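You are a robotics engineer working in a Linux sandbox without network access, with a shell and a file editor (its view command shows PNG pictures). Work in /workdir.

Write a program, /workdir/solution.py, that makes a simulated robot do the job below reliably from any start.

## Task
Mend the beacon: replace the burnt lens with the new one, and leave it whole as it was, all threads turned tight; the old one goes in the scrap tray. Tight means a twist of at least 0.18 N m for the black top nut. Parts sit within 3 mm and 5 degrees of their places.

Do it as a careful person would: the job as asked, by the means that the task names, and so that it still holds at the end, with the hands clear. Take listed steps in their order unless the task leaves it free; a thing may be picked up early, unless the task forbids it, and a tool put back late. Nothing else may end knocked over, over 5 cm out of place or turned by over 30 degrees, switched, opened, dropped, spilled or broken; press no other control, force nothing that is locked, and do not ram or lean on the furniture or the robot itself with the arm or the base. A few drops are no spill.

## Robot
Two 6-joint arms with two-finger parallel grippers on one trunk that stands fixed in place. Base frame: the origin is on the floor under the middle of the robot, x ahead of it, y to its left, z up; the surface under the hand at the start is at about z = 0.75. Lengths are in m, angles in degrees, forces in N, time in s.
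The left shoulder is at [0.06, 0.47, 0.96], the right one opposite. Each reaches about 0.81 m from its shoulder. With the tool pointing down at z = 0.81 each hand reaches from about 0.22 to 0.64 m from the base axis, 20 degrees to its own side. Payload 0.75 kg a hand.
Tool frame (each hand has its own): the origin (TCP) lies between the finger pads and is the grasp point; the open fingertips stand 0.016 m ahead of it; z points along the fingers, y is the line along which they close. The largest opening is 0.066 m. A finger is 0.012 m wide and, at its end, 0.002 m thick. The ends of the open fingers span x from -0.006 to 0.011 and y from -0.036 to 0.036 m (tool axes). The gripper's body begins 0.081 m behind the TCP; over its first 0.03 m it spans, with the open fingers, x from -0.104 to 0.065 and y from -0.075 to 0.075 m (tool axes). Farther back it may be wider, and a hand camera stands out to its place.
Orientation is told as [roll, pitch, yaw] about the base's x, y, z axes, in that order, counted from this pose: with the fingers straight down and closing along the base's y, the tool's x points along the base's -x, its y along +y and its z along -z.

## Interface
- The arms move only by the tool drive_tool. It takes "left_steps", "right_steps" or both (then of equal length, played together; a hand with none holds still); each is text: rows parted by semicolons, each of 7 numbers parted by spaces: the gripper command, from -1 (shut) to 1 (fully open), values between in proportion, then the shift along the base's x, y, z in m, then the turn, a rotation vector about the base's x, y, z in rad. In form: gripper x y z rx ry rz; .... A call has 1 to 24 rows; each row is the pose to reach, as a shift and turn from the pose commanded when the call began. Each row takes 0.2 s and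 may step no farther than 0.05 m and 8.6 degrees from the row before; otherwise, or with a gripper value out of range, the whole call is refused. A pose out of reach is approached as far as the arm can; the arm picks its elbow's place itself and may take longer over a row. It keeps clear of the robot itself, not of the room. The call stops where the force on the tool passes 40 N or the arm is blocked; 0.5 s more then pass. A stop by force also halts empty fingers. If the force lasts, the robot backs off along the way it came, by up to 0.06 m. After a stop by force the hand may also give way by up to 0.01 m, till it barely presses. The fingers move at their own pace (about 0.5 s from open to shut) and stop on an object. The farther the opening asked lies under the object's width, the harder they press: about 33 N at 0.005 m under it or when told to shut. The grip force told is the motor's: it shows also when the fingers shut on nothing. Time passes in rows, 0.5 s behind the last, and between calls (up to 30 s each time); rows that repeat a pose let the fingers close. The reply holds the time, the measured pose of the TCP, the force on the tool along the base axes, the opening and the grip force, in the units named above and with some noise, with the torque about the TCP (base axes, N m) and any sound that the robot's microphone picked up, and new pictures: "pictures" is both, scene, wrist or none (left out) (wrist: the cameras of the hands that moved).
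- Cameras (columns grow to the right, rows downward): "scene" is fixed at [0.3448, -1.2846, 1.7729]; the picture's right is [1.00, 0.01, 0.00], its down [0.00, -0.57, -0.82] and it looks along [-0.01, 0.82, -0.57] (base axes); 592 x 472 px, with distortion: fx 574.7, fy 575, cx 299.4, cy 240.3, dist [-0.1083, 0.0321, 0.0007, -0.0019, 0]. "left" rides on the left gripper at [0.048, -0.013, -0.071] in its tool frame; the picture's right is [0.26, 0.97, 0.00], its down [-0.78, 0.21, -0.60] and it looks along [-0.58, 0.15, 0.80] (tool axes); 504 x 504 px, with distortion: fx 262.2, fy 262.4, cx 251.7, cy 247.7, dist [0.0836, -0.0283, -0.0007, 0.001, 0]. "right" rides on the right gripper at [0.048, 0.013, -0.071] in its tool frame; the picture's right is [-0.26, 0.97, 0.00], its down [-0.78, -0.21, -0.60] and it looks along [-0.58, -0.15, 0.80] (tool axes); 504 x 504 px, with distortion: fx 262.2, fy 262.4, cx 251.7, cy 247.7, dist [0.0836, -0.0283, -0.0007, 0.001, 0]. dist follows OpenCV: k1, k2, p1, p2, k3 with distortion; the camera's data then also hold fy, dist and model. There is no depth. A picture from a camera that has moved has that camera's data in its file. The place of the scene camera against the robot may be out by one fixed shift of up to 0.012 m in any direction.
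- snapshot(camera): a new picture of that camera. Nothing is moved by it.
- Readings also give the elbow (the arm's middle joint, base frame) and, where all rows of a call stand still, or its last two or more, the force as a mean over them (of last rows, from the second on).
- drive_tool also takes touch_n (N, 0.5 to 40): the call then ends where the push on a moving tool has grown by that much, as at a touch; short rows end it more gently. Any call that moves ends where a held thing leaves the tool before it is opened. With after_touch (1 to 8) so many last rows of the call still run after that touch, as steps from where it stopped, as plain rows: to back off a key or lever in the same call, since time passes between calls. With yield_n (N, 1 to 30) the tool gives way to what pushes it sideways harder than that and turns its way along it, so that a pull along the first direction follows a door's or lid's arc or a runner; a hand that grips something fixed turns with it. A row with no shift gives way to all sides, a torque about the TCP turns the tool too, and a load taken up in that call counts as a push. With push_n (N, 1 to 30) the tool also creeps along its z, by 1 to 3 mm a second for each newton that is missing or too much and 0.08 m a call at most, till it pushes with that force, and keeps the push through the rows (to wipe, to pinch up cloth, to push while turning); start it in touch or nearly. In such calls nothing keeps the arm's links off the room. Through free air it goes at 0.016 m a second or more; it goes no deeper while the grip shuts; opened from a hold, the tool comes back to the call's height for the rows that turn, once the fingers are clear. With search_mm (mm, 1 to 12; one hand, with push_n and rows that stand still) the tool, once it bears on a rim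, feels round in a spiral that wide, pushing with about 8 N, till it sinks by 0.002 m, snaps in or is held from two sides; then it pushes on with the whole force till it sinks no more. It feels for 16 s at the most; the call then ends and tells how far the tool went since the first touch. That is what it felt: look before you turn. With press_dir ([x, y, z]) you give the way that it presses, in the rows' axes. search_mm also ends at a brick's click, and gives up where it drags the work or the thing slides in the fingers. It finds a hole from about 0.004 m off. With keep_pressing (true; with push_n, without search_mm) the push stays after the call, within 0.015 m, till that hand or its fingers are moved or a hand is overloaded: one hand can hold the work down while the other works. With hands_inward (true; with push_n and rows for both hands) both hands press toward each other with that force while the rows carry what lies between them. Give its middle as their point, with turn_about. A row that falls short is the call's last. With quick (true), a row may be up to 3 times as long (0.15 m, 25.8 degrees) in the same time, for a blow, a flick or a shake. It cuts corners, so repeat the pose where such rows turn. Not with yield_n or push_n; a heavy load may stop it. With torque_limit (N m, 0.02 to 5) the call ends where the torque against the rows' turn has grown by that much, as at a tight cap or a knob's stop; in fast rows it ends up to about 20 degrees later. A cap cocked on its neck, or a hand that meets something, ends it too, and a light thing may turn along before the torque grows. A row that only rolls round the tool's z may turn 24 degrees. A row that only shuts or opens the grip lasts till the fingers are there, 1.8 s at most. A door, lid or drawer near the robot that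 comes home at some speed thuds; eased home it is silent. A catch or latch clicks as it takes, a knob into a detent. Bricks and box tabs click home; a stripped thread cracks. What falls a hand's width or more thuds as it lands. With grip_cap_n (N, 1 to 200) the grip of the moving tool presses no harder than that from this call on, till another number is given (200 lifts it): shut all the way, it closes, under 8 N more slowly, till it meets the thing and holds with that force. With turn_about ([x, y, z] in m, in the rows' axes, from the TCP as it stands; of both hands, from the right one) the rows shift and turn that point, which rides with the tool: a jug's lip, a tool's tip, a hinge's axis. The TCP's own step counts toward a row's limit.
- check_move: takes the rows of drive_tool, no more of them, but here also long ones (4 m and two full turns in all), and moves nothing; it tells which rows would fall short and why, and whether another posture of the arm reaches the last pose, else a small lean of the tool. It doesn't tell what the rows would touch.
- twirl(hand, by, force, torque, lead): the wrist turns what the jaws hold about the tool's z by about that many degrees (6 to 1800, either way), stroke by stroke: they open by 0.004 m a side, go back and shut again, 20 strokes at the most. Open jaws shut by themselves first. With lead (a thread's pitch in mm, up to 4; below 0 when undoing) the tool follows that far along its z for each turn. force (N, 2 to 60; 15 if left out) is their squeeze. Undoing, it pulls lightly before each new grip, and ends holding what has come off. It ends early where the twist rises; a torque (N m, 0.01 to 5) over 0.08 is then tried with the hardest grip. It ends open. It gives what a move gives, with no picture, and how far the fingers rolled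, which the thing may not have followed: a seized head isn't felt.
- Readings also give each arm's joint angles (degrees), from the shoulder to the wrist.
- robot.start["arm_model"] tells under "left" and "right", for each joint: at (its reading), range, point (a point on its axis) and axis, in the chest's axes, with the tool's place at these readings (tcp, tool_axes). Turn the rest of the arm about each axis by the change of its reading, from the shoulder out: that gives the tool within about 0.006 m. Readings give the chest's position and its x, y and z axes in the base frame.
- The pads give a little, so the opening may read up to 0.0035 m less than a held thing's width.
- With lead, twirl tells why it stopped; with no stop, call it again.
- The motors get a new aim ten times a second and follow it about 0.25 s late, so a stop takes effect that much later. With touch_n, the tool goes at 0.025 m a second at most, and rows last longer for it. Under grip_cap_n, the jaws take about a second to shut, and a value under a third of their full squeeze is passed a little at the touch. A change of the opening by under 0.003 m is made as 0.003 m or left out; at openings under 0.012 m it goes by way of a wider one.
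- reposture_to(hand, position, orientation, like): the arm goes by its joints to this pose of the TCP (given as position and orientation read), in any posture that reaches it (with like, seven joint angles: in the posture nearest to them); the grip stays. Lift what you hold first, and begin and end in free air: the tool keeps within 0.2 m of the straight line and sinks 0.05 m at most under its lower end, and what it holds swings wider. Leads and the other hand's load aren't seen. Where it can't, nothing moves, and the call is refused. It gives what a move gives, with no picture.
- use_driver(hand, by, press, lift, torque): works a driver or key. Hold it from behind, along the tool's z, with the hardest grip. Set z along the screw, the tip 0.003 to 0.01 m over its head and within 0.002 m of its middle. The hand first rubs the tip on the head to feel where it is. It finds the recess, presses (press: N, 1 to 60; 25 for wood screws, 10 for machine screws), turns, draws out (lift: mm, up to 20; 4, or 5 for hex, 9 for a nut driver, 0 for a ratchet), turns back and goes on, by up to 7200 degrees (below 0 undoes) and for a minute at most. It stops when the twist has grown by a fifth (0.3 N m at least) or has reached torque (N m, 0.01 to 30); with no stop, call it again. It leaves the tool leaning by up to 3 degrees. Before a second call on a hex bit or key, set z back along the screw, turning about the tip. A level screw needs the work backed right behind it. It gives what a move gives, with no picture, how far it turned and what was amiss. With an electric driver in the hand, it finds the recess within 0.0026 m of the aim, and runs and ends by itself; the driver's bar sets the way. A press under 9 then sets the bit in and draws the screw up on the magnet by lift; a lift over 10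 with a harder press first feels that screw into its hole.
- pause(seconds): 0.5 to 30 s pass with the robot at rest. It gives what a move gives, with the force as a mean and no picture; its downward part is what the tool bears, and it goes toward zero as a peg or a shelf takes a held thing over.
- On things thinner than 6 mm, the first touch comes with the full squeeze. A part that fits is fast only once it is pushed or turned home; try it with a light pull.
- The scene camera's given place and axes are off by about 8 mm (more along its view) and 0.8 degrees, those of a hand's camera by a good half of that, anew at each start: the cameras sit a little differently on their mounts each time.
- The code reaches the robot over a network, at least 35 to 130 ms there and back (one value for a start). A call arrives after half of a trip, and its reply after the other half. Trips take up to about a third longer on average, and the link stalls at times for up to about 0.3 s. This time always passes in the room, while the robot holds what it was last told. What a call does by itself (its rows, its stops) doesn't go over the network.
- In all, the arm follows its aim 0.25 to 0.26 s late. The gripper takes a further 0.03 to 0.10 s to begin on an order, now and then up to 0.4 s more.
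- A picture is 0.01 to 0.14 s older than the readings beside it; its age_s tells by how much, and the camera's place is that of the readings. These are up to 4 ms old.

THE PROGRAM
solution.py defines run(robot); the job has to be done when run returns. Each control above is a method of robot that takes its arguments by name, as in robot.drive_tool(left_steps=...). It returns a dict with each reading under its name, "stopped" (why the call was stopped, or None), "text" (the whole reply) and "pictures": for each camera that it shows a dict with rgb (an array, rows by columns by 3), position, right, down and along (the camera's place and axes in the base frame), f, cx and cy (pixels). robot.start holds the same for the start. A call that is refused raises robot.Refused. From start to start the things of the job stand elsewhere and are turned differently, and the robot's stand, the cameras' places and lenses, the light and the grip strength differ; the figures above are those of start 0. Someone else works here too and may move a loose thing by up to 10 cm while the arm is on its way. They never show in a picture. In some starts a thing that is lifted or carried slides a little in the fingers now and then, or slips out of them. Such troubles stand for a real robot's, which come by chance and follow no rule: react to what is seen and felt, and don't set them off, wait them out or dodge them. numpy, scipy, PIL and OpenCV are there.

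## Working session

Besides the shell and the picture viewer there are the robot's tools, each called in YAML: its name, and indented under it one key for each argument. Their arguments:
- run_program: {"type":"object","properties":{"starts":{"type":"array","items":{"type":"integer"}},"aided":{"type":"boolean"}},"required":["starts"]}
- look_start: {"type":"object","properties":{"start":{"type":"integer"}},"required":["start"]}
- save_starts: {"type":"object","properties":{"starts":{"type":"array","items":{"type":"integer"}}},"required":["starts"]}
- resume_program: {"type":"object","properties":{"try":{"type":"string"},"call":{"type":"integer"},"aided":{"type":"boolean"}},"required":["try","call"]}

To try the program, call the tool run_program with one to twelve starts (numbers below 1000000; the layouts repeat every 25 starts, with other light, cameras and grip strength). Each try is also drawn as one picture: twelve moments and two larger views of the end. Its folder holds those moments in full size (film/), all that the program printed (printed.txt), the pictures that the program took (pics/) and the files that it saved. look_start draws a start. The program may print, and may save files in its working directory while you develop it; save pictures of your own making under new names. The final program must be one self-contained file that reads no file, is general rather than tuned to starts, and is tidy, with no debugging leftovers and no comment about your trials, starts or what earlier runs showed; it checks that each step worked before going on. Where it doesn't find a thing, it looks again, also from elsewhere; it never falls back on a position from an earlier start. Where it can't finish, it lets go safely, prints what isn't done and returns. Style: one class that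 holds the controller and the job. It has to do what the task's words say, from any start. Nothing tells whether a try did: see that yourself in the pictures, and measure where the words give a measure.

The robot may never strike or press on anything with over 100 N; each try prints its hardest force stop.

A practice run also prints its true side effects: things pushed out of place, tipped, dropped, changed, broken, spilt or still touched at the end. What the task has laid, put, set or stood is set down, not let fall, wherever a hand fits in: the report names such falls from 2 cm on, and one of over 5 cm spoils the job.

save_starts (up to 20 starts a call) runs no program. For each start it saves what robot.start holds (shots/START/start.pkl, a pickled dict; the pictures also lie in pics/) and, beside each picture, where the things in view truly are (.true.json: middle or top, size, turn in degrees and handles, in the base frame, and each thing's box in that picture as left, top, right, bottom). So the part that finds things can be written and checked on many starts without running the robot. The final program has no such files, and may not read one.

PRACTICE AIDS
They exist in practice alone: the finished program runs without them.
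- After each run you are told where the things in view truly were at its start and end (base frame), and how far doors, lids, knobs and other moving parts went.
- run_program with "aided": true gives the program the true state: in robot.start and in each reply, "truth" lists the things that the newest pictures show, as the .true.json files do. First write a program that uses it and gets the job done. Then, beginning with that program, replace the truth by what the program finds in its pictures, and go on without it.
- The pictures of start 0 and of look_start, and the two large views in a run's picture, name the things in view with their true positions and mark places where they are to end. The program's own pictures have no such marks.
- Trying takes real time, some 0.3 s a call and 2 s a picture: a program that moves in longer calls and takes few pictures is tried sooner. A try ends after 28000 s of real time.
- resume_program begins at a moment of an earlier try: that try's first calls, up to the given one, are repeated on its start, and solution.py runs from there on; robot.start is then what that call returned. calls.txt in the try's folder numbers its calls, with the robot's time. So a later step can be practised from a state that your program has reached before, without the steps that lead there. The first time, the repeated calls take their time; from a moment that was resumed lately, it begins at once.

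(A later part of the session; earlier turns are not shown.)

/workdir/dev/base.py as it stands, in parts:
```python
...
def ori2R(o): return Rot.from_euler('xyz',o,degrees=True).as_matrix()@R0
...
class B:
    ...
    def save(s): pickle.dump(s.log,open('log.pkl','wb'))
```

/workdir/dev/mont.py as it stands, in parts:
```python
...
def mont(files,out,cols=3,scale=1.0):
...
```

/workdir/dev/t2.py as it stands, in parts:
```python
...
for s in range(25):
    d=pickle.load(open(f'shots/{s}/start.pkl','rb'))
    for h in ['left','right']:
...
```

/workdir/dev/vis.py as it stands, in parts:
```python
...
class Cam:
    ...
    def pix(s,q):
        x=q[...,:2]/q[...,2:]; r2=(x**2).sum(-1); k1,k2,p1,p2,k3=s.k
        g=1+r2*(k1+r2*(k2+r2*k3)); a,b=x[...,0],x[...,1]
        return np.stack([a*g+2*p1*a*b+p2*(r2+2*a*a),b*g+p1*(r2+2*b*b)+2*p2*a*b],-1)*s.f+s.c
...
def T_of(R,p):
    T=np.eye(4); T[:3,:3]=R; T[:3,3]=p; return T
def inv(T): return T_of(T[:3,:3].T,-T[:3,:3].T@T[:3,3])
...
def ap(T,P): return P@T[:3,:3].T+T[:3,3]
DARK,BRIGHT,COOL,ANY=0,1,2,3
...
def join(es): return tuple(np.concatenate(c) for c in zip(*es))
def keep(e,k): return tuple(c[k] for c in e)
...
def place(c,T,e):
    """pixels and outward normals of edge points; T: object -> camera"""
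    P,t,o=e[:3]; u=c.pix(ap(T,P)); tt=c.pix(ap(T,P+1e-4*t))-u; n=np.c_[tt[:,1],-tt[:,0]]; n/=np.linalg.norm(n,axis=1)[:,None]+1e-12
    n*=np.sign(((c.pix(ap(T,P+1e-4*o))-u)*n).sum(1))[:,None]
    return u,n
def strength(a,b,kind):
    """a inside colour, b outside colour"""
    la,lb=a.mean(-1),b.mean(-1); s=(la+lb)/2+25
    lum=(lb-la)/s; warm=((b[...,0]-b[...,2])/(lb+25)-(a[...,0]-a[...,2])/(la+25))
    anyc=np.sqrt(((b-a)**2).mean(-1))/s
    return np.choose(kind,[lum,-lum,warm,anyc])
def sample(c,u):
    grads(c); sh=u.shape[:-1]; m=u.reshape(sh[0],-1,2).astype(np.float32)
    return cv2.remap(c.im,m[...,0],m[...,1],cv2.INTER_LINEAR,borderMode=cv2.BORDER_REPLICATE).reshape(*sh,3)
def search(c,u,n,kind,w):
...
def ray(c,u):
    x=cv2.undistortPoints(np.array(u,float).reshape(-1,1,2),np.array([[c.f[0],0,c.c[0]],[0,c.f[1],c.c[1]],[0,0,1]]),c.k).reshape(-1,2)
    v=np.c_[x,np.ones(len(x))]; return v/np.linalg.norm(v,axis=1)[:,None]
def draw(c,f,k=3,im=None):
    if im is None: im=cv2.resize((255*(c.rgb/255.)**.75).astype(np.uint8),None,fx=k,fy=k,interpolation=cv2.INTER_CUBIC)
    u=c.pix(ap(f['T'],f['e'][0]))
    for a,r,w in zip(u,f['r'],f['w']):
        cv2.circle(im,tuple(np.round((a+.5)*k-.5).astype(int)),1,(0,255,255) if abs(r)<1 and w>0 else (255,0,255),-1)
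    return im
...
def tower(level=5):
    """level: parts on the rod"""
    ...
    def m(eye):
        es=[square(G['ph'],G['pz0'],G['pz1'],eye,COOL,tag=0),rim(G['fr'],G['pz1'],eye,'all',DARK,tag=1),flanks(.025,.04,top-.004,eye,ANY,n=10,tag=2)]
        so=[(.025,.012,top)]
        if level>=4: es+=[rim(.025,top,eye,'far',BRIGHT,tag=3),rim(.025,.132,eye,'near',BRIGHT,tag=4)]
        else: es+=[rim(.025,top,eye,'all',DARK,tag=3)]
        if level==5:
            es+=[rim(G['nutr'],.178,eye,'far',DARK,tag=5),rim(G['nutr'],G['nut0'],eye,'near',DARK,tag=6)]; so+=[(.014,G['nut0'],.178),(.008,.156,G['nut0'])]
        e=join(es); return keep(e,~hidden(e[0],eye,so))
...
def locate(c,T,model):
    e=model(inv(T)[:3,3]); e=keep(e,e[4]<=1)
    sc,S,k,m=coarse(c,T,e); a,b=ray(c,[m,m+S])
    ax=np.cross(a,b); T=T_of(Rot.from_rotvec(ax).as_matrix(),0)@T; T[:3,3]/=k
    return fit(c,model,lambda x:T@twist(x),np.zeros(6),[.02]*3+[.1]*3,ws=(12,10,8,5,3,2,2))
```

```bash
cd /workdir; cat > dev/t3.py <<'E'
import sys,glob; sys.path.insert(0,'dev')
from vis import *; from base import *; from kin import *; import pickle
np.set_printoptions(suppress=True,precision=2,linewidth=200,floatmode='fixed',sign=' ')
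L=pickle.load(open(sorted(glob.glob('runs/*_start9/log.pkl'))[-1],'rb')); h='left'
st=L[0][2]; K=Kin(st,h); cmd=K.T0.copy(); qp=K.q0; Tb=T_of(Rot.from_euler('z',-80,degrees=True).as_matrix(),[.289,.106,.75])
for n,k,o in L:
    if (n=='drive_tool' and h+'_steps' in k) or n=='pause':
        if n!='pause':
            r=np.array(k[h+'_steps'].split(';')[-1].split(),float)
            cmd=T_of(Rot.from_rotvec(r[4:]).as_matrix()@cmd[:3,:3],cmd[:3,3]+r[1:4])
        q=np.radians(o[h+'_joint angles'])[J6]; Tm=T_of(ori2R(o[h+'_orientation']),o[h+'_position'])
        qm=K.ik(Tm,q); qc=K.ik(cmd,q); J=K.fk(qm,True)[1]
        print('cmd',(cmd[:3,3]-[.289,.106,.97])*1e3,'meas',(Tm[:3,3]-[.289,.106,.97])*1e3,'lag',np.degrees(qc-qm)[:5],'F',o[h+'_contact_force']); qp=qm
    if n=='snapshot':
        c=Cam(o['pictures']['left']); Tc=T_of(c.R,c.C)
        f=locate(c,inv(Tc)@Tb,tower())
        Tt=Tb@inv(f['T'])@inv(Tc)@Tm
        print('       true-read tcp',(Tt[:3,3]-Tm[:3,3])*1e3,'rot',Rot.from_matrix(Tt[:3,:3]@Tm[:3,:3].T).as_rotvec(degrees=True))
E
python3 dev/t3.py
```

```text
cmd [-0.10  0.10 -0.20] meas [-2.20  5.70 -4.10] lag [ 0.12  0.40 -1.35  0.10  0.14] F [-1.0, 3.1, -0.2]
cmd [-0.10  0.10 -0.20] meas [-1.90  5.20 -4.40] lag [ 0.10  0.37 -1.36  0.13  0.32] F [-1.6, 2.0, -0.5]
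cmd [-0.10  0.10 -0.20] meas [-1.60  5.10 -4.40] lag [ 0.13  0.32 -1.30  0.13  0.30] F [-1.6, 2.3, 0.5]
cmd [-0.10  0.10 -0.20] meas [-1.50  5.00 -4.40] lag [ 0.13  0.30 -1.26  0.13  0.29] F [-1.4, 3.0, 0.6]
cmd [-0.10  0.10 -0.20] meas [-1.50  4.90 -4.30] lag [ 0.13  0.28 -1.22  0.13  0.26] F [-1.0, 2.3, 0.1]
cmd [-0.10  0.10 -0.20] meas [-1.50  4.20 -3.90] lag [ 0.04  0.23 -1.06  0.21  0.21] F [-1.2, 1.7, -0.4]
cmd [ 1.40  0.10 -0.20] meas [-1.20  3.70 -3.60] lag [-0.11  0.34 -1.16  0.16  0.29] F [-1.5, 2.4, -1.3]
cmd [ 2.90  0.10 -0.20] meas [-1.30  3.60 -3.70] lag [-0.30  0.48 -1.39  0.16  0.37] F [-1.9, 2.1, -0.3]
cmd [ 4.40  0.10 -0.20] meas [ 0.00  2.90 -3.30] lag [-0.38  0.50 -1.34  0.19  0.44] F [-2.0, 1.9, -1.0]
       true-read tcp [-7.84  0.81 13.08] rot [-1.94  2.72  1.23]
cmd [ 5.90  0.10 -0.20] meas [ 0.50  2.50 -3.80] lag [-0.52  0.52 -1.47  0.19  0.55] F [-2.7, 1.9, -0.2]
cmd [ 7.40  0.10 -0.20] meas [ 3.00  3.00 -3.50] lag [-0.34  0.57 -1.48  0.14  0.60] F [-3.4, 3.1, -0.1]
cmd [ 8.90  0.10 -0.20] meas [ 4.40  3.30 -3.20] lag [-0.33  0.64 -1.53  0.14  0.58] F [-1.9, 2.4, -0.1]
       true-read tcp [-7.83  0.93 12.98] rot [-1.92  2.72  1.27]
cmd [ 7.40  0.10 -0.20] meas [ 4.50  3.30 -3.20] lag [-0.15  0.47 -1.29  0.14  0.50] F [-0.8, 1.6, -0.1]
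cmd [ 5.90  0.10 -0.20] meas [ 4.40  3.50 -3.10] lag [-0.01  0.31 -1.03  0.19  0.32] F [-1.2, 0.9, -0.6]
cmd [ 4.40  0.10 -0.20] meas [ 4.30  3.40 -3.10] lag [ 0.14  0.15 -0.79  0.20  0.24] F [1.0, 0.7, 0.7]
       true-read tcp [-7.83  0.92 12.98] rot [-1.93  2.72  1.25]
cmd [ 2.90  0.10 -0.20] meas [ 3.60  2.90 -3.10] lag [ 0.19 -0.01 -0.55  0.19  0.16] F [0.8, -0.9, -0.7]
cmd [ 1.40  0.10 -0.20] meas [ 1.60  2.30 -4.30] lag [ 0.11 -0.20 -0.51  0.16  0.17] F [1.8, -1.7, 0.8]
cmd [-0.10  0.10 -0.20] meas [ 0.90  2.40 -4.70] lag [ 0.22 -0.37 -0.34  0.13  0.03] F [1.5, -1.5, -0.1]
       true-read tcp [-7.93  0.91 13.01] rot [-1.91  2.72  1.30]
cmd [-1.60  0.10 -0.20] meas [-0.90  1.60 -5.20] lag [ 0.13 -0.49 -0.26  0.13  0.07] F [1.9, -1.0, -0.7]
cmd [-3.10  0.10 -0.20] meas [-2.40  1.90 -6.30] lag [ 0.14 -0.64 -0.27  0.15  0.00] F [2.5, -2.6, 0.3]
cmd [-4.60  0.10 -0.20] meas [-3.70  2.10 -7.00] lag [ 0.15 -0.71 -0.30  0.20  0.02] F [2.7, -3.0, 0.6]
       true-read tcp [-7.79  0.82 13.13] rot [-1.91  2.71  1.29]
cmd [-6.10  0.10 -0.20] meas [-5.20  1.40 -7.00] lag [ 0.11 -0.82 -0.13  0.19 -0.03] F [2.1, -2.4, 0.2]
cmd [-7.60  0.10 -0.20] meas [-6.80  1.60 -6.80] lag [ 0.11 -0.77 -0.17  0.19 -0.04] F [1.9, -2.0, -0.7]
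cmd [-9.10  0.10 -0.20] meas [-9.30  1.30 -6.60] lag [-0.02 -0.71 -0.22  0.18 -0.06] F [1.8, -3.4, 0.3]
       true-read tcp [-8.36  0.66 13.38] rot [-1.87  2.73  1.25]
cmd [-7.60  0.10 -0.20] meas [-9.40  1.20 -6.80] lag [-0.22 -0.58 -0.45  0.18  0.04] F [2.6, -3.4, 0.7]
cmd [-6.10  0.10 -0.20] meas [-9.40  1.20 -6.80] lag [-0.39 -0.44 -0.66  0.18  0.11] F [0.8, -0.6, 0.4]
cmd [-4.60  0.10 -0.20] meas [-8.80  1.50 -7.00] lag [-0.44 -0.25 -0.97  0.13  0.32] F [-0.8, 0.8, -0.8]
       true-read tcp [-8.02  0.64 13.50] rot [-1.86  2.71  1.32]
cmd [-3.10  0.10 -0.20] meas [-7.10  2.40 -6.40] lag [-0.40 -0.06 -1.13  0.22  0.34] F [-0.8, 1.2, -0.3]
cmd [-1.60  0.10 -0.20] meas [-6.70  2.20 -5.90] lag [-0.51  0.09 -1.26  0.17  0.40] F [-0.6, 1.5, 0.4]
cmd [-0.10  0.10 -0.20] meas [-4.50  2.30 -4.50] lag [-0.44  0.20 -1.13  0.21  0.31] F [-1.3, 1.2, -0.5]
       true-read tcp [-7.76  0.83 13.12] rot [-1.93  2.73  1.20]
cmd [-0.10  1.60 -0.20] meas [-4.30  2.30 -4.40] lag [-0.52 -0.06 -0.74  0.21  0.17] F [-0.6, 0.2, -0.6]
cmd [-0.10  3.10 -0.20] meas [-2.90  3.40 -4.40] lag [-0.39 -0.26 -0.44  0.21  0.08] F [0.7, -1.8, -0.3]
cmd [-0.10  4.60 -0.20] meas [-2.30  3.80 -4.50] lag [-0.40 -0.50 -0.12  0.21 -0.01] F [1.6, -2.0, 1.1]
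       true-read tcp [-7.89  0.80 13.56] rot [-1.91  2.69  1.27]
cmd [-0.10  6.10 -0.20] meas [-2.80  6.10 -7.40] lag [-0.40 -0.69 -0.41  0.20  0.12] F [2.0, -3.1, 0.8]
cmd [-0.10  7.60 -0.20] meas [-2.80  7.50 -7.20] lag [-0.41 -0.70 -0.37  0.21  0.08] F [1.5, -2.8, -0.1]
cmd [-0.10  9.10 -0.20] meas [-3.40  8.30 -7.80] lag [-0.53 -0.77 -0.37  0.20  0.16] F [1.9, -2.5, 0.0]
       true-read tcp [-7.94  0.67 13.61] rot [-1.88  2.68  1.26]
cmd [-0.10  7.60 -0.20] meas [-3.40  8.60 -7.40] lag [-0.40 -0.47 -0.73  0.21  0.22] F [0.1, -0.8, -0.4]
cmd [-0.10  6.10 -0.20] meas [-3.50  8.70 -7.30] lag [-0.29 -0.21 -1.10  0.21  0.32] F [0.1, -0.1, -1.4]
cmd [-0.10  4.60 -0.20] meas [-3.50  9.10 -7.10] lag [-0.14  0.01 -1.38  0.17  0.25] F [-0.6, 0.2, -0.7]
       true-read tcp [-8.00  0.71 13.62] rot [-1.88  2.66  1.32]
cmd [-0.10  3.10 -0.20] meas [-2.50  7.50 -4.30] lag [-0.04  0.26 -1.19  0.18  0.17] F [-0.7, 0.8, -0.5]
cmd [-0.10  1.60 -0.20] meas [-2.00  6.70 -3.20] lag [ 0.05  0.46 -1.27  0.21  0.18] F [-0.8, 1.6, 0.2]
cmd [-0.10  0.10 -0.20] meas [-1.70  4.70 -2.20] lag [ 0.09  0.60 -1.27  0.14  0.35] F [-0.6, 2.0, -0.8]
       true-read tcp [-7.97  0.85 13.17] rot [-1.91  2.67  1.28]
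cmd [-0.10 -1.40 -0.20] meas [-1.30  2.70 -3.10] lag [ 0.07  0.39 -1.14  0.19  0.35] F [-1.3, 2.0, -0.8]
cmd [-0.10 -2.90 -0.20] meas [-1.20  2.10 -1.70] lag [ 0.14  0.58 -1.15  0.19  0.17] F [-0.2, 3.1, -1.3]
cmd [-0.10 -4.40 -0.20] meas [-2.10  0.50 -2.40] lag [ 0.03  0.63 -1.36  0.19  0.33] F [-0.8, 2.5, -0.3]
       true-read tcp [-8.00  1.10 13.02] rot [-1.91  2.71  1.24]
cmd [-0.10 -5.90 -0.20] meas [-1.20 -0.60 -2.10] lag [ 0.16  0.62 -1.29  0.19  0.27] F [-1.3, 3.1, -1.3]
cmd [-0.10 -7.40 -0.20] meas [-0.80 -2.70 -1.90] lag [ 0.15  0.59 -1.20  0.22  0.35] F [-1.8, 2.8, -0.2]
cmd [-0.10 -8.90 -0.20] meas [-0.70 -3.60 -1.30] lag [ 0.20  0.70 -1.25  0.22  0.29] F [-2.1, 2.4, -1.0]
       true-read tcp [-7.96  0.89 13.24] rot [-1.90  2.70  1.16]
cmd [-0.10 -7.40 -0.20] meas [-1.10 -3.90 -1.40] lag [ 0.05  0.35 -0.76  0.19  0.00] F [-1.3, 1.8, 0.0]
cmd [-0.10 -5.90 -0.20] meas [-0.90 -4.20 -1.90] lag [-0.07  0.11 -0.50  0.22  0.12] F [0.7, -1.7, 0.9]
cmd [-0.10 -4.40 -0.20] meas [-1.30 -3.20 -2.90] lag [-0.14 -0.06 -0.43  0.19  0.09] F [1.0, -1.7, 0.5]
       true-read tcp [-7.77  0.67 13.24] rot [-1.87  2.74  1.22]
cmd [-0.10 -2.90 -0.20] meas [-1.60 -2.60 -4.20] lag [-0.24 -0.38 -0.22  0.21 -0.02] F [1.1, -2.4, 0.7]
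cmd [-0.10 -1.40 -0.20] meas [-1.90 -0.90 -6.30] lag [-0.27 -0.56 -0.38  0.23  0.09] F [2.4, -3.4, 0.7]
cmd [-0.10  0.10 -0.20] meas [-2.50  0.30 -7.60] lag [-0.35 -0.69 -0.43  0.20  0.14] F [1.9, -3.0, -0.6]
       true-read tcp [-7.72  0.93 13.26] rot [-1.89  2.70  1.28]
cmd [-0.10  0.10  1.30] meas [-2.70  0.70 -7.10] lag [-0.37 -0.71 -0.61  0.25  0.25] F [0.3, -1.1, -0.2]
cmd [-0.10  0.10  2.80] meas [-3.40  1.40 -7.00] lag [-0.41 -0.73 -0.86  0.27  0.29] F [1.1, -1.5, -1.5]
cmd [-0.10  0.10  4.30] meas [-3.40  1.70 -6.50] lag [-0.34 -0.75 -1.02  0.18  0.42] F [0.9, -1.4, -0.9]
       true-read tcp [-7.83  0.68 13.19] rot [-1.90  2.71  1.31]
cmd [-0.10  0.10  5.80] meas [-4.10  2.80 -5.40] lag [-0.33 -0.60 -1.32  0.15  0.44] F [-0.5, -0.5, -2.5]
cmd [-0.10  0.10  7.30] meas [-3.90  2.90 -3.90] lag [-0.33 -0.65 -1.24  0.21  0.33] F [-0.2, -0.2, -1.4]
cmd [-0.10  0.10  8.80] meas [-3.10  2.20 -1.80] lag [-0.30 -0.72 -1.02  0.24  0.31] F [0.2, 0.4, -1.0]
       true-read tcp [-8.01  0.80 12.99] rot [-1.91  2.74  1.24]
cmd [-0.10  0.10  7.30] meas [-2.80  1.90 -1.50] lag [-0.26 -0.68 -0.74  0.19  0.07] F [0.9, -1.9, -0.6]
cmd [-0.10  0.10  5.80] meas [-2.50  1.60 -1.10] lag [-0.24 -0.53 -0.57  0.17 -0.02] F [2.1, -2.1, -0.1]
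cmd [-0.10  0.10  4.30] meas [-1.80  0.90 -1.30] lag [-0.24 -0.49 -0.39  0.23  0.02] F [1.6, -2.7, -0.4]
       true-read tcp [-8.04  0.77 13.12] rot [-1.91  2.71  1.23]
cmd [-0.10  0.10  2.80] meas [-1.70  0.60 -2.20] lag [-0.23 -0.47 -0.30  0.18 -0.00] F [1.1, -2.1, 1.0]
cmd [-0.10  0.10  1.30] meas [-2.20  1.00 -3.40] lag [-0.25 -0.34 -0.42  0.18 -0.00] F [1.0, -1.3, 0.3]
cmd [-0.10  0.10 -0.20] meas [-1.70  0.30 -3.50] lag [-0.28 -0.27 -0.26  0.24  0.03] F [0.9, -2.2, 0.5]
       true-read tcp [-7.56  0.89 13.13] rot [-1.91  2.71  1.22]
cmd [-0.10  0.10 -1.70] meas [-1.70  0.60 -5.00] lag [-0.26 -0.22 -0.32  0.24  0.06] F [0.4, -1.5, 1.2]
cmd [-0.10  0.10 -3.20] meas [-1.60  0.50 -5.40] lag [-0.23 -0.15 -0.22  0.19 -0.04] F [1.2, -2.3, 0.4]
cmd [-0.10  0.10 -4.70] meas [-1.50  0.60 -6.00] lag [-0.22 -0.01 -0.24  0.22 -0.01] F [0.7, -1.6, -0.6]
       true-read tcp [-7.81  0.94 13.20] rot [-1.86  2.72  1.33]
cmd [-0.10  0.10 -6.20] meas [-1.70  0.30 -7.00] lag [-0.27 -0.02 -0.13  0.22 -0.12] F [1.0, -2.2, 0.4]
cmd [-0.10  0.10 -7.70] meas [-1.80  0.90 -9.30] lag [-0.24  0.05 -0.39  0.22  0.07] F [1.7, -2.1, 1.7]
cmd [-0.10  0.10 -9.20] meas [-1.50  0.50 -9.40] lag [-0.25  0.11 -0.20  0.25 -0.03] F [0.3, -0.9, 0.9]
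       true-read tcp [-8.03  0.93 13.06] rot [-1.88  2.71  1.29]
cmd [-0.10  0.10 -7.70] meas [-1.70  0.70 -9.70] lag [-0.25  0.08 -0.51  0.25  0.30] F [1.0, -2.1, 0.4]
cmd [-0.10  0.10 -6.20] meas [-2.10  1.40 -9.70] lag [-0.22 -0.02 -0.66  0.19  0.28] F [0.0, -0.7, 0.1]
cmd [-0.10  0.10 -4.70] meas [-2.50  2.60 -9.80] lag [-0.18 -0.09 -0.87  0.18  0.20] F [-0.3, 0.6, -0.9]
       true-read tcp [-7.97  0.83 13.03] rot [-1.91  2.72  1.29]
cmd [-0.10  0.10 -3.20] meas [-2.80  3.10 -9.60] lag [-0.18 -0.19 -0.99  0.20  0.19] F [-0.7, 0.5, -0.9]
cmd [-0.10  0.10 -1.70] meas [-3.10  3.50 -8.50] lag [-0.21 -0.16 -1.11  0.25  0.20] F [-0.5, 0.5, -2.1]
cmd [-0.10  0.10 -0.20] meas [-3.10  3.60 -8.00] lag [-0.17 -0.22 -1.22  0.17  0.31] F [-0.7, 0.9, -1.9]
       true-read tcp [-8.00  0.65 13.38] rot [-1.92  2.66  1.25]
```

```bash
cd /workdir; cat > dev/t4.py <<'E'
import sys,glob; sys.path.insert(0,'dev')
from vis import *; from base import *; import pickle; from mont import mont
L=pickle.load(open('runs/004_start18/log.pkl','rb')); ims=[]
for n,k,o in L:
    if 'left_position' in o: last=o
    if n=='snapshot':
        h=k['camera']; ims.append(((255*(o['pictures'][h]['rgb']/255.)**0.55).astype(np.uint8),last[h+'_width']))
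print([w for _,w in ims[-10:]])
mont([ims[i][0] for i in (-10,-9,-8,-6,-5,-3)],'v/m.png',3,1.2)
E
python3 dev/t4.py
```

```text
[0.0659, 0.051, 0.0359, 0.0199, 0.0, 0.0659, 0.051, 0.0359, 0.0199, 0.0]
```

View /workdir/v/m.png

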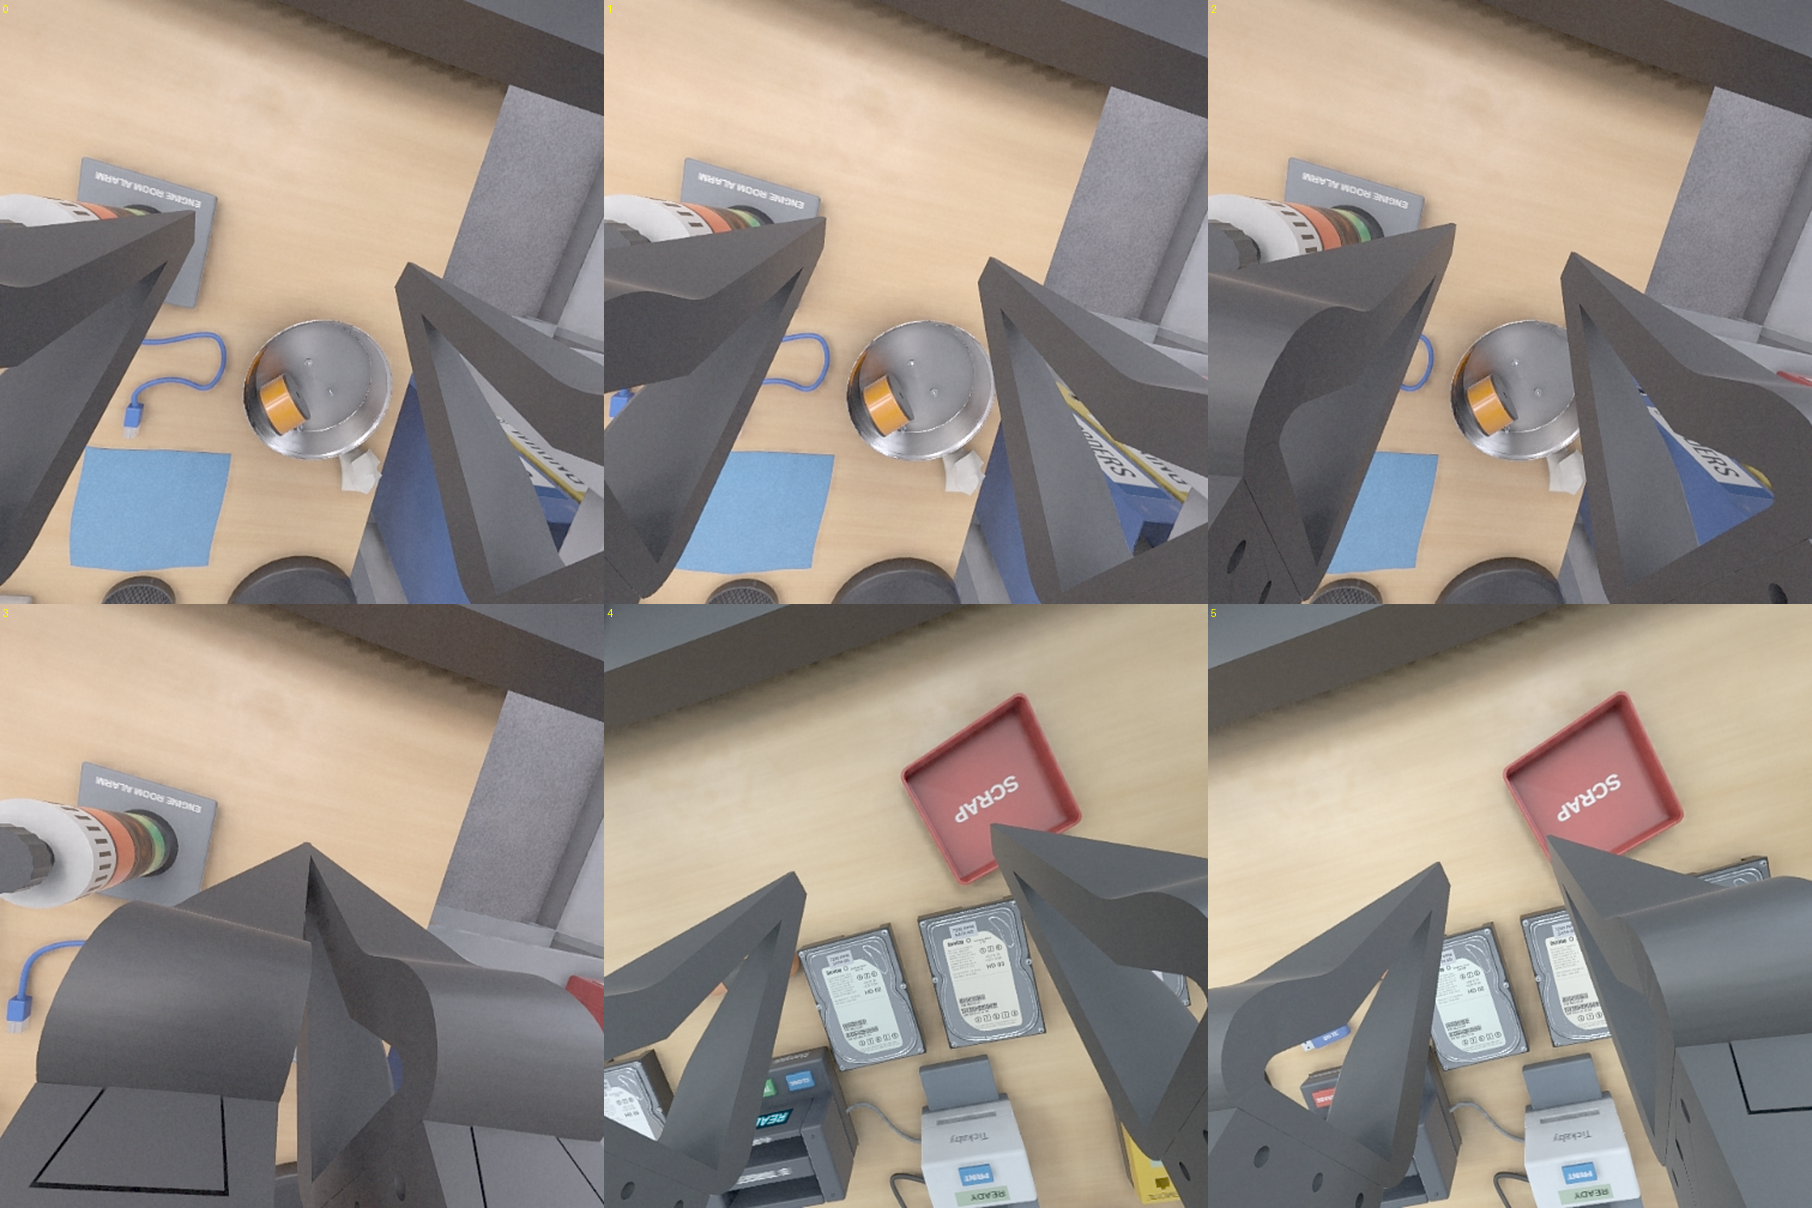

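```bash
cd /workdir; cat > dev/t5.py <<'E'
import sys,glob; sys.path.insert(0,'dev')
from vis import *; from base import *; import pickle; from mont import mont
from scipy.optimize import least_squares
np.set_printoptions(suppress=True,precision=3,linewidth=200)
def nominal(h):
    s=1 if h=='left' else -1
    al=np.array([-.577,.153*s,.8025]); al/=np.linalg.norm(al); r=np.array([.2566*s,.9665,0]); r-=al*(r@al); r/=np.linalg.norm(r)
    return T_of(np.array([r,np.cross(al,r),al]).T,[.048,-.0128*s,-.0705])
if __name__=='__main__':
  L=pickle.load(open('runs/004_start18/log.pkl','rb')); S=[o for n,k,o in L if n=='snapshot']
  c=Cam(S[-10]['pictures']['left']); N=nominal('left')
  tips=np.array([[.006,.033,.016],[-.006,.033,.016],[.006,-.033,.016],[-.006,-.033,.016]]); px=np.array([[409,263],[396,287],[194,211],[194,240]])/1.2
  r=least_squares(lambda x:(c.pix(ap(inv(T_of(N[:3,:3],N[:3,3]+x)),tips))-px).ravel(),np.zeros(3)); print(r.x,r.fun)
  N[:3,3]+=r.x
  for u,y in (((465,580),.033),((20,560),-.033)):
    d=N[:3,:3]@ray(c,np.array(u)/1.2)[0]; print(N[:3,3]+d*(y-N[1,3])/d[1])
  # outer edge: intersect the two planes (mirror one)
  n=[]
  for a,b,m in (((413,263),(590,378),1),((194,211),(0,226),-1)):
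    v=ray(c,np.array([a,b])/1.2)@N[:3,:3].T; n.append(np.cross(*v)*[1,m,1])
  d=np.cross(*n); print(d/d[2])
E
python3 dev/t5.py
```

```text
[-0.002  0.    -0.001] [ 0.845 -2.627 -2.093  2.55   1.38  -3.242 -0.425  3.766]
[-0.017  0.033 -0.054]
[-0.011 -0.033 -0.058]
[ 0.948 -3.576  1.   ]
```

```bash
cd /workdir; cat > dev/t6.py <<'E'
import sys,glob; sys.path.insert(0,'dev')
from vis import *; from base import *; import pickle; from mont import mont
from t5 import nominal
from scipy.optimize import least_squares
from scipy.sparse import lil_matrix
def fingers(w,g):
    x0,x1,yi,sx1,sy1,th,sx3,sy3,zt=g; es=[]
    for s in (1,-1):
        m=np.array([1,s,1.])
        for a,d,t,o,tag in (((x0,w/2+yi,.016),(sx1,sy1,-1),np.linspace(.002,.060,20),(-1,-1,0),0),((x0,w/2+yi+zt,.016),(1,0,0),np.linspace(.002,x1-x0-.002,6),(0,-1,1),1),((x1,w/2+th,.016),(sx3,sy3,-1),np.linspace(.003,.036,14),(1,1,1),2)):
            n=len(t); es.append(((np.array(a)+t[:,None]*np.array(d))*m,np.tile(np.array(d)*m,(n,1)),np.tile(np.array(o)*m,(n,1)),np.full(n,DARK),np.full(n,tag+3*(s<0))))
    return join(es)
g0=np.array([-.005,.005,0,-.14,0,.002,.3,.35,0])
if __name__=='__main__':
  data=[]
  for s in range(25):
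    d=pickle.load(open(f'shots/{s}/start.pkl','rb'))
    for h in ('left','right'): data.append([(s,h),Cam(d['pictures'][h]),d[h+'_width']])
  for s in (2,6,8,18):
    L=pickle.load(open(f'runs/004_start{s}/log.pkl','rb')); S=[]
    for n,k,o in L:
        if 'left_position' in o: last=o
        if n=='snapshot': h=k['camera']; S.append([(s,h),Cam(o['pictures'][h]),last[h+'_width']])
    data+=[x for x in S[-10:] if x[2]>.015]
  keys=sorted(set(d[0] for d in data)); M={k:np.zeros(6) for k in keys}
  Tof=lambda h,x: inv(T_of(Rot.from_rotvec(x[3:]).as_matrix()@nominal(h)[:3,:3],nominal(h)[:3,3]+x[:3]))
  g=g0.copy()
  try: g=np.load('dev/g.npy')
  except: pass
  for k in keys:
    c,w=[d[1:] for d in data if d[0]==k][0]; e=fingers(w,g); e=keep(e,e[0][:,2]>-.01); best=(-9,)
    rg=np.arange(-.009,.0091,.001); X=np.stack(np.meshgrid(rg,rg,rg),-1).reshape(-1,3); T=Tof(k[1],np.zeros(6)); u,n=place(c,T,e)
    v=c.pix((ap(T,e[0])[:,None]-(X@T[:3,:3].T)[None]))
    sc=np.clip(strength(sample(c,v-2.5*n[:,None]),sample(c,v+2.5*n[:,None]),e[3][:,None]),-.1,.3).mean(0)
    M[k][:3]=X[sc.argmax()]
  for rnd,w_ in enumerate((10,6,4,3,2)):
    obs=[]
    for k,c,w in data:
        e=fingers(w,g); u,n=place(c,Tof(k[1],M[k]),e); ok=(u>4).all(1)&(u<499).all(1)
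        if w<.06: ok&=~((e[4]%3==2)&(e[0][:,2]<-.005))
        off,st=search(c,u,n,e[3],w_); ok&=st>.12; obs.append((k,c,w,ok,(u+off[:,None]*n)[ok],n[ok]))
    def res(p):
        r=[]
        for k,c,w,ok,t,n in obs:
            i=keys.index(k); r.append(((c.pix(ap(Tof(k[1],p[9+6*i:15+6*i]),fingers(w,p[:9])[0][ok]))-t)*n).sum(1)/.4)
        return np.concatenate(r+[(p[9:].reshape(-1,6)/([.003]*3+[.005]*3)).ravel()])
    p=np.r_[g,np.concatenate([M[k] for k in keys])]; N=len(res(p)); S=lil_matrix((N,len(p))); a=0
    for k,c,w,ok,t,n in obs:
        i=keys.index(k); S[a:a+len(t),:9]=1; S[a:a+len(t),9+6*i:15+6*i]=1; a+=len(t)
    for j in range(6*len(keys)): S[a+j,9+j]=1
    from scipy.optimize._numdiff import approx_derivative
    for it in range(4):
        r=res(p); J=approx_derivative(res,p,method='2-point',abs_step=1e-6,sparsity=S).toarray(); wt=1/(1+(r/max(1.5,w_-it*2))**2); wt[a:]=1
        p=p-np.linalg.solve(J.T@(J*wt[:,None])+1e-3*np.eye(len(p)),J.T@(wt*r))
    g=p[:9]; M={k:p[9+6*i:15+6*i] for i,k in enumerate(keys)}; r=res(p)[:a]*.4
    print(g*1e3,np.median(abs(r)),np.mean(abs(r)<1))
  np.save('dev/g.npy',g); pickle.dump(M,open('dev/M.pkl','wb'))
  A=np.array([M[k] for k in keys])*([1e3]*3+[57.3]*3); print('mean L',A[::2].mean(0),'mean R',A[1::2].mean(0),'sd',A.std(0),'max',abs(A).max(0))
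  ims=[]
  for k,c,w in [data[i] for i in (2,15,-8,-6,-3,-1)]:
    e=fingers(w,g); ims.append(draw(c,dict(T=Tof(k[1],M[k]),e=e,r=np.zeros(len(e[0])),w=np.ones(len(e[0]))),2)[250:800])
  mont(ims,'v/m.png',2,.9)
E
python3 dev/t6.py
```

```text
[  -1.795    8.13    -0.026 -321.704   80.799    1.819  210.065  426.7     -0.05 ] 0.12119854987421075 0.9109410332231692
[  -1.566    8.135   -0.086 -362.876  101.026    2.     204.285  429.291    0.057] 0.09056842220483807 0.9544822793606671
[  -1.551    8.15    -0.075 -363.799  101.338    2.028  203.81   429.641    0.054] 0.08907928775739832 0.9763221569305219
[  -1.551    8.16    -0.077 -363.85   101.354    2.034  203.428  430.503    0.048] 0.09023979316124509 0.9831889081455806
[  -1.55     8.159   -0.077 -363.901  101.361    2.033  203.43   430.436    0.048] 0.08953619953412274 0.9895361004534357
mean L [ 0.237 -0.181 -1.048 -0.164 -0.026 -0.108] mean R [-0.237  0.758  0.481  0.154  0.015  0.03 ] sd [3.584 2.918 5.97  0.308 0.264 0.237] max [ 8.901  7.442 16.738  0.867  0.799  0.687]
```

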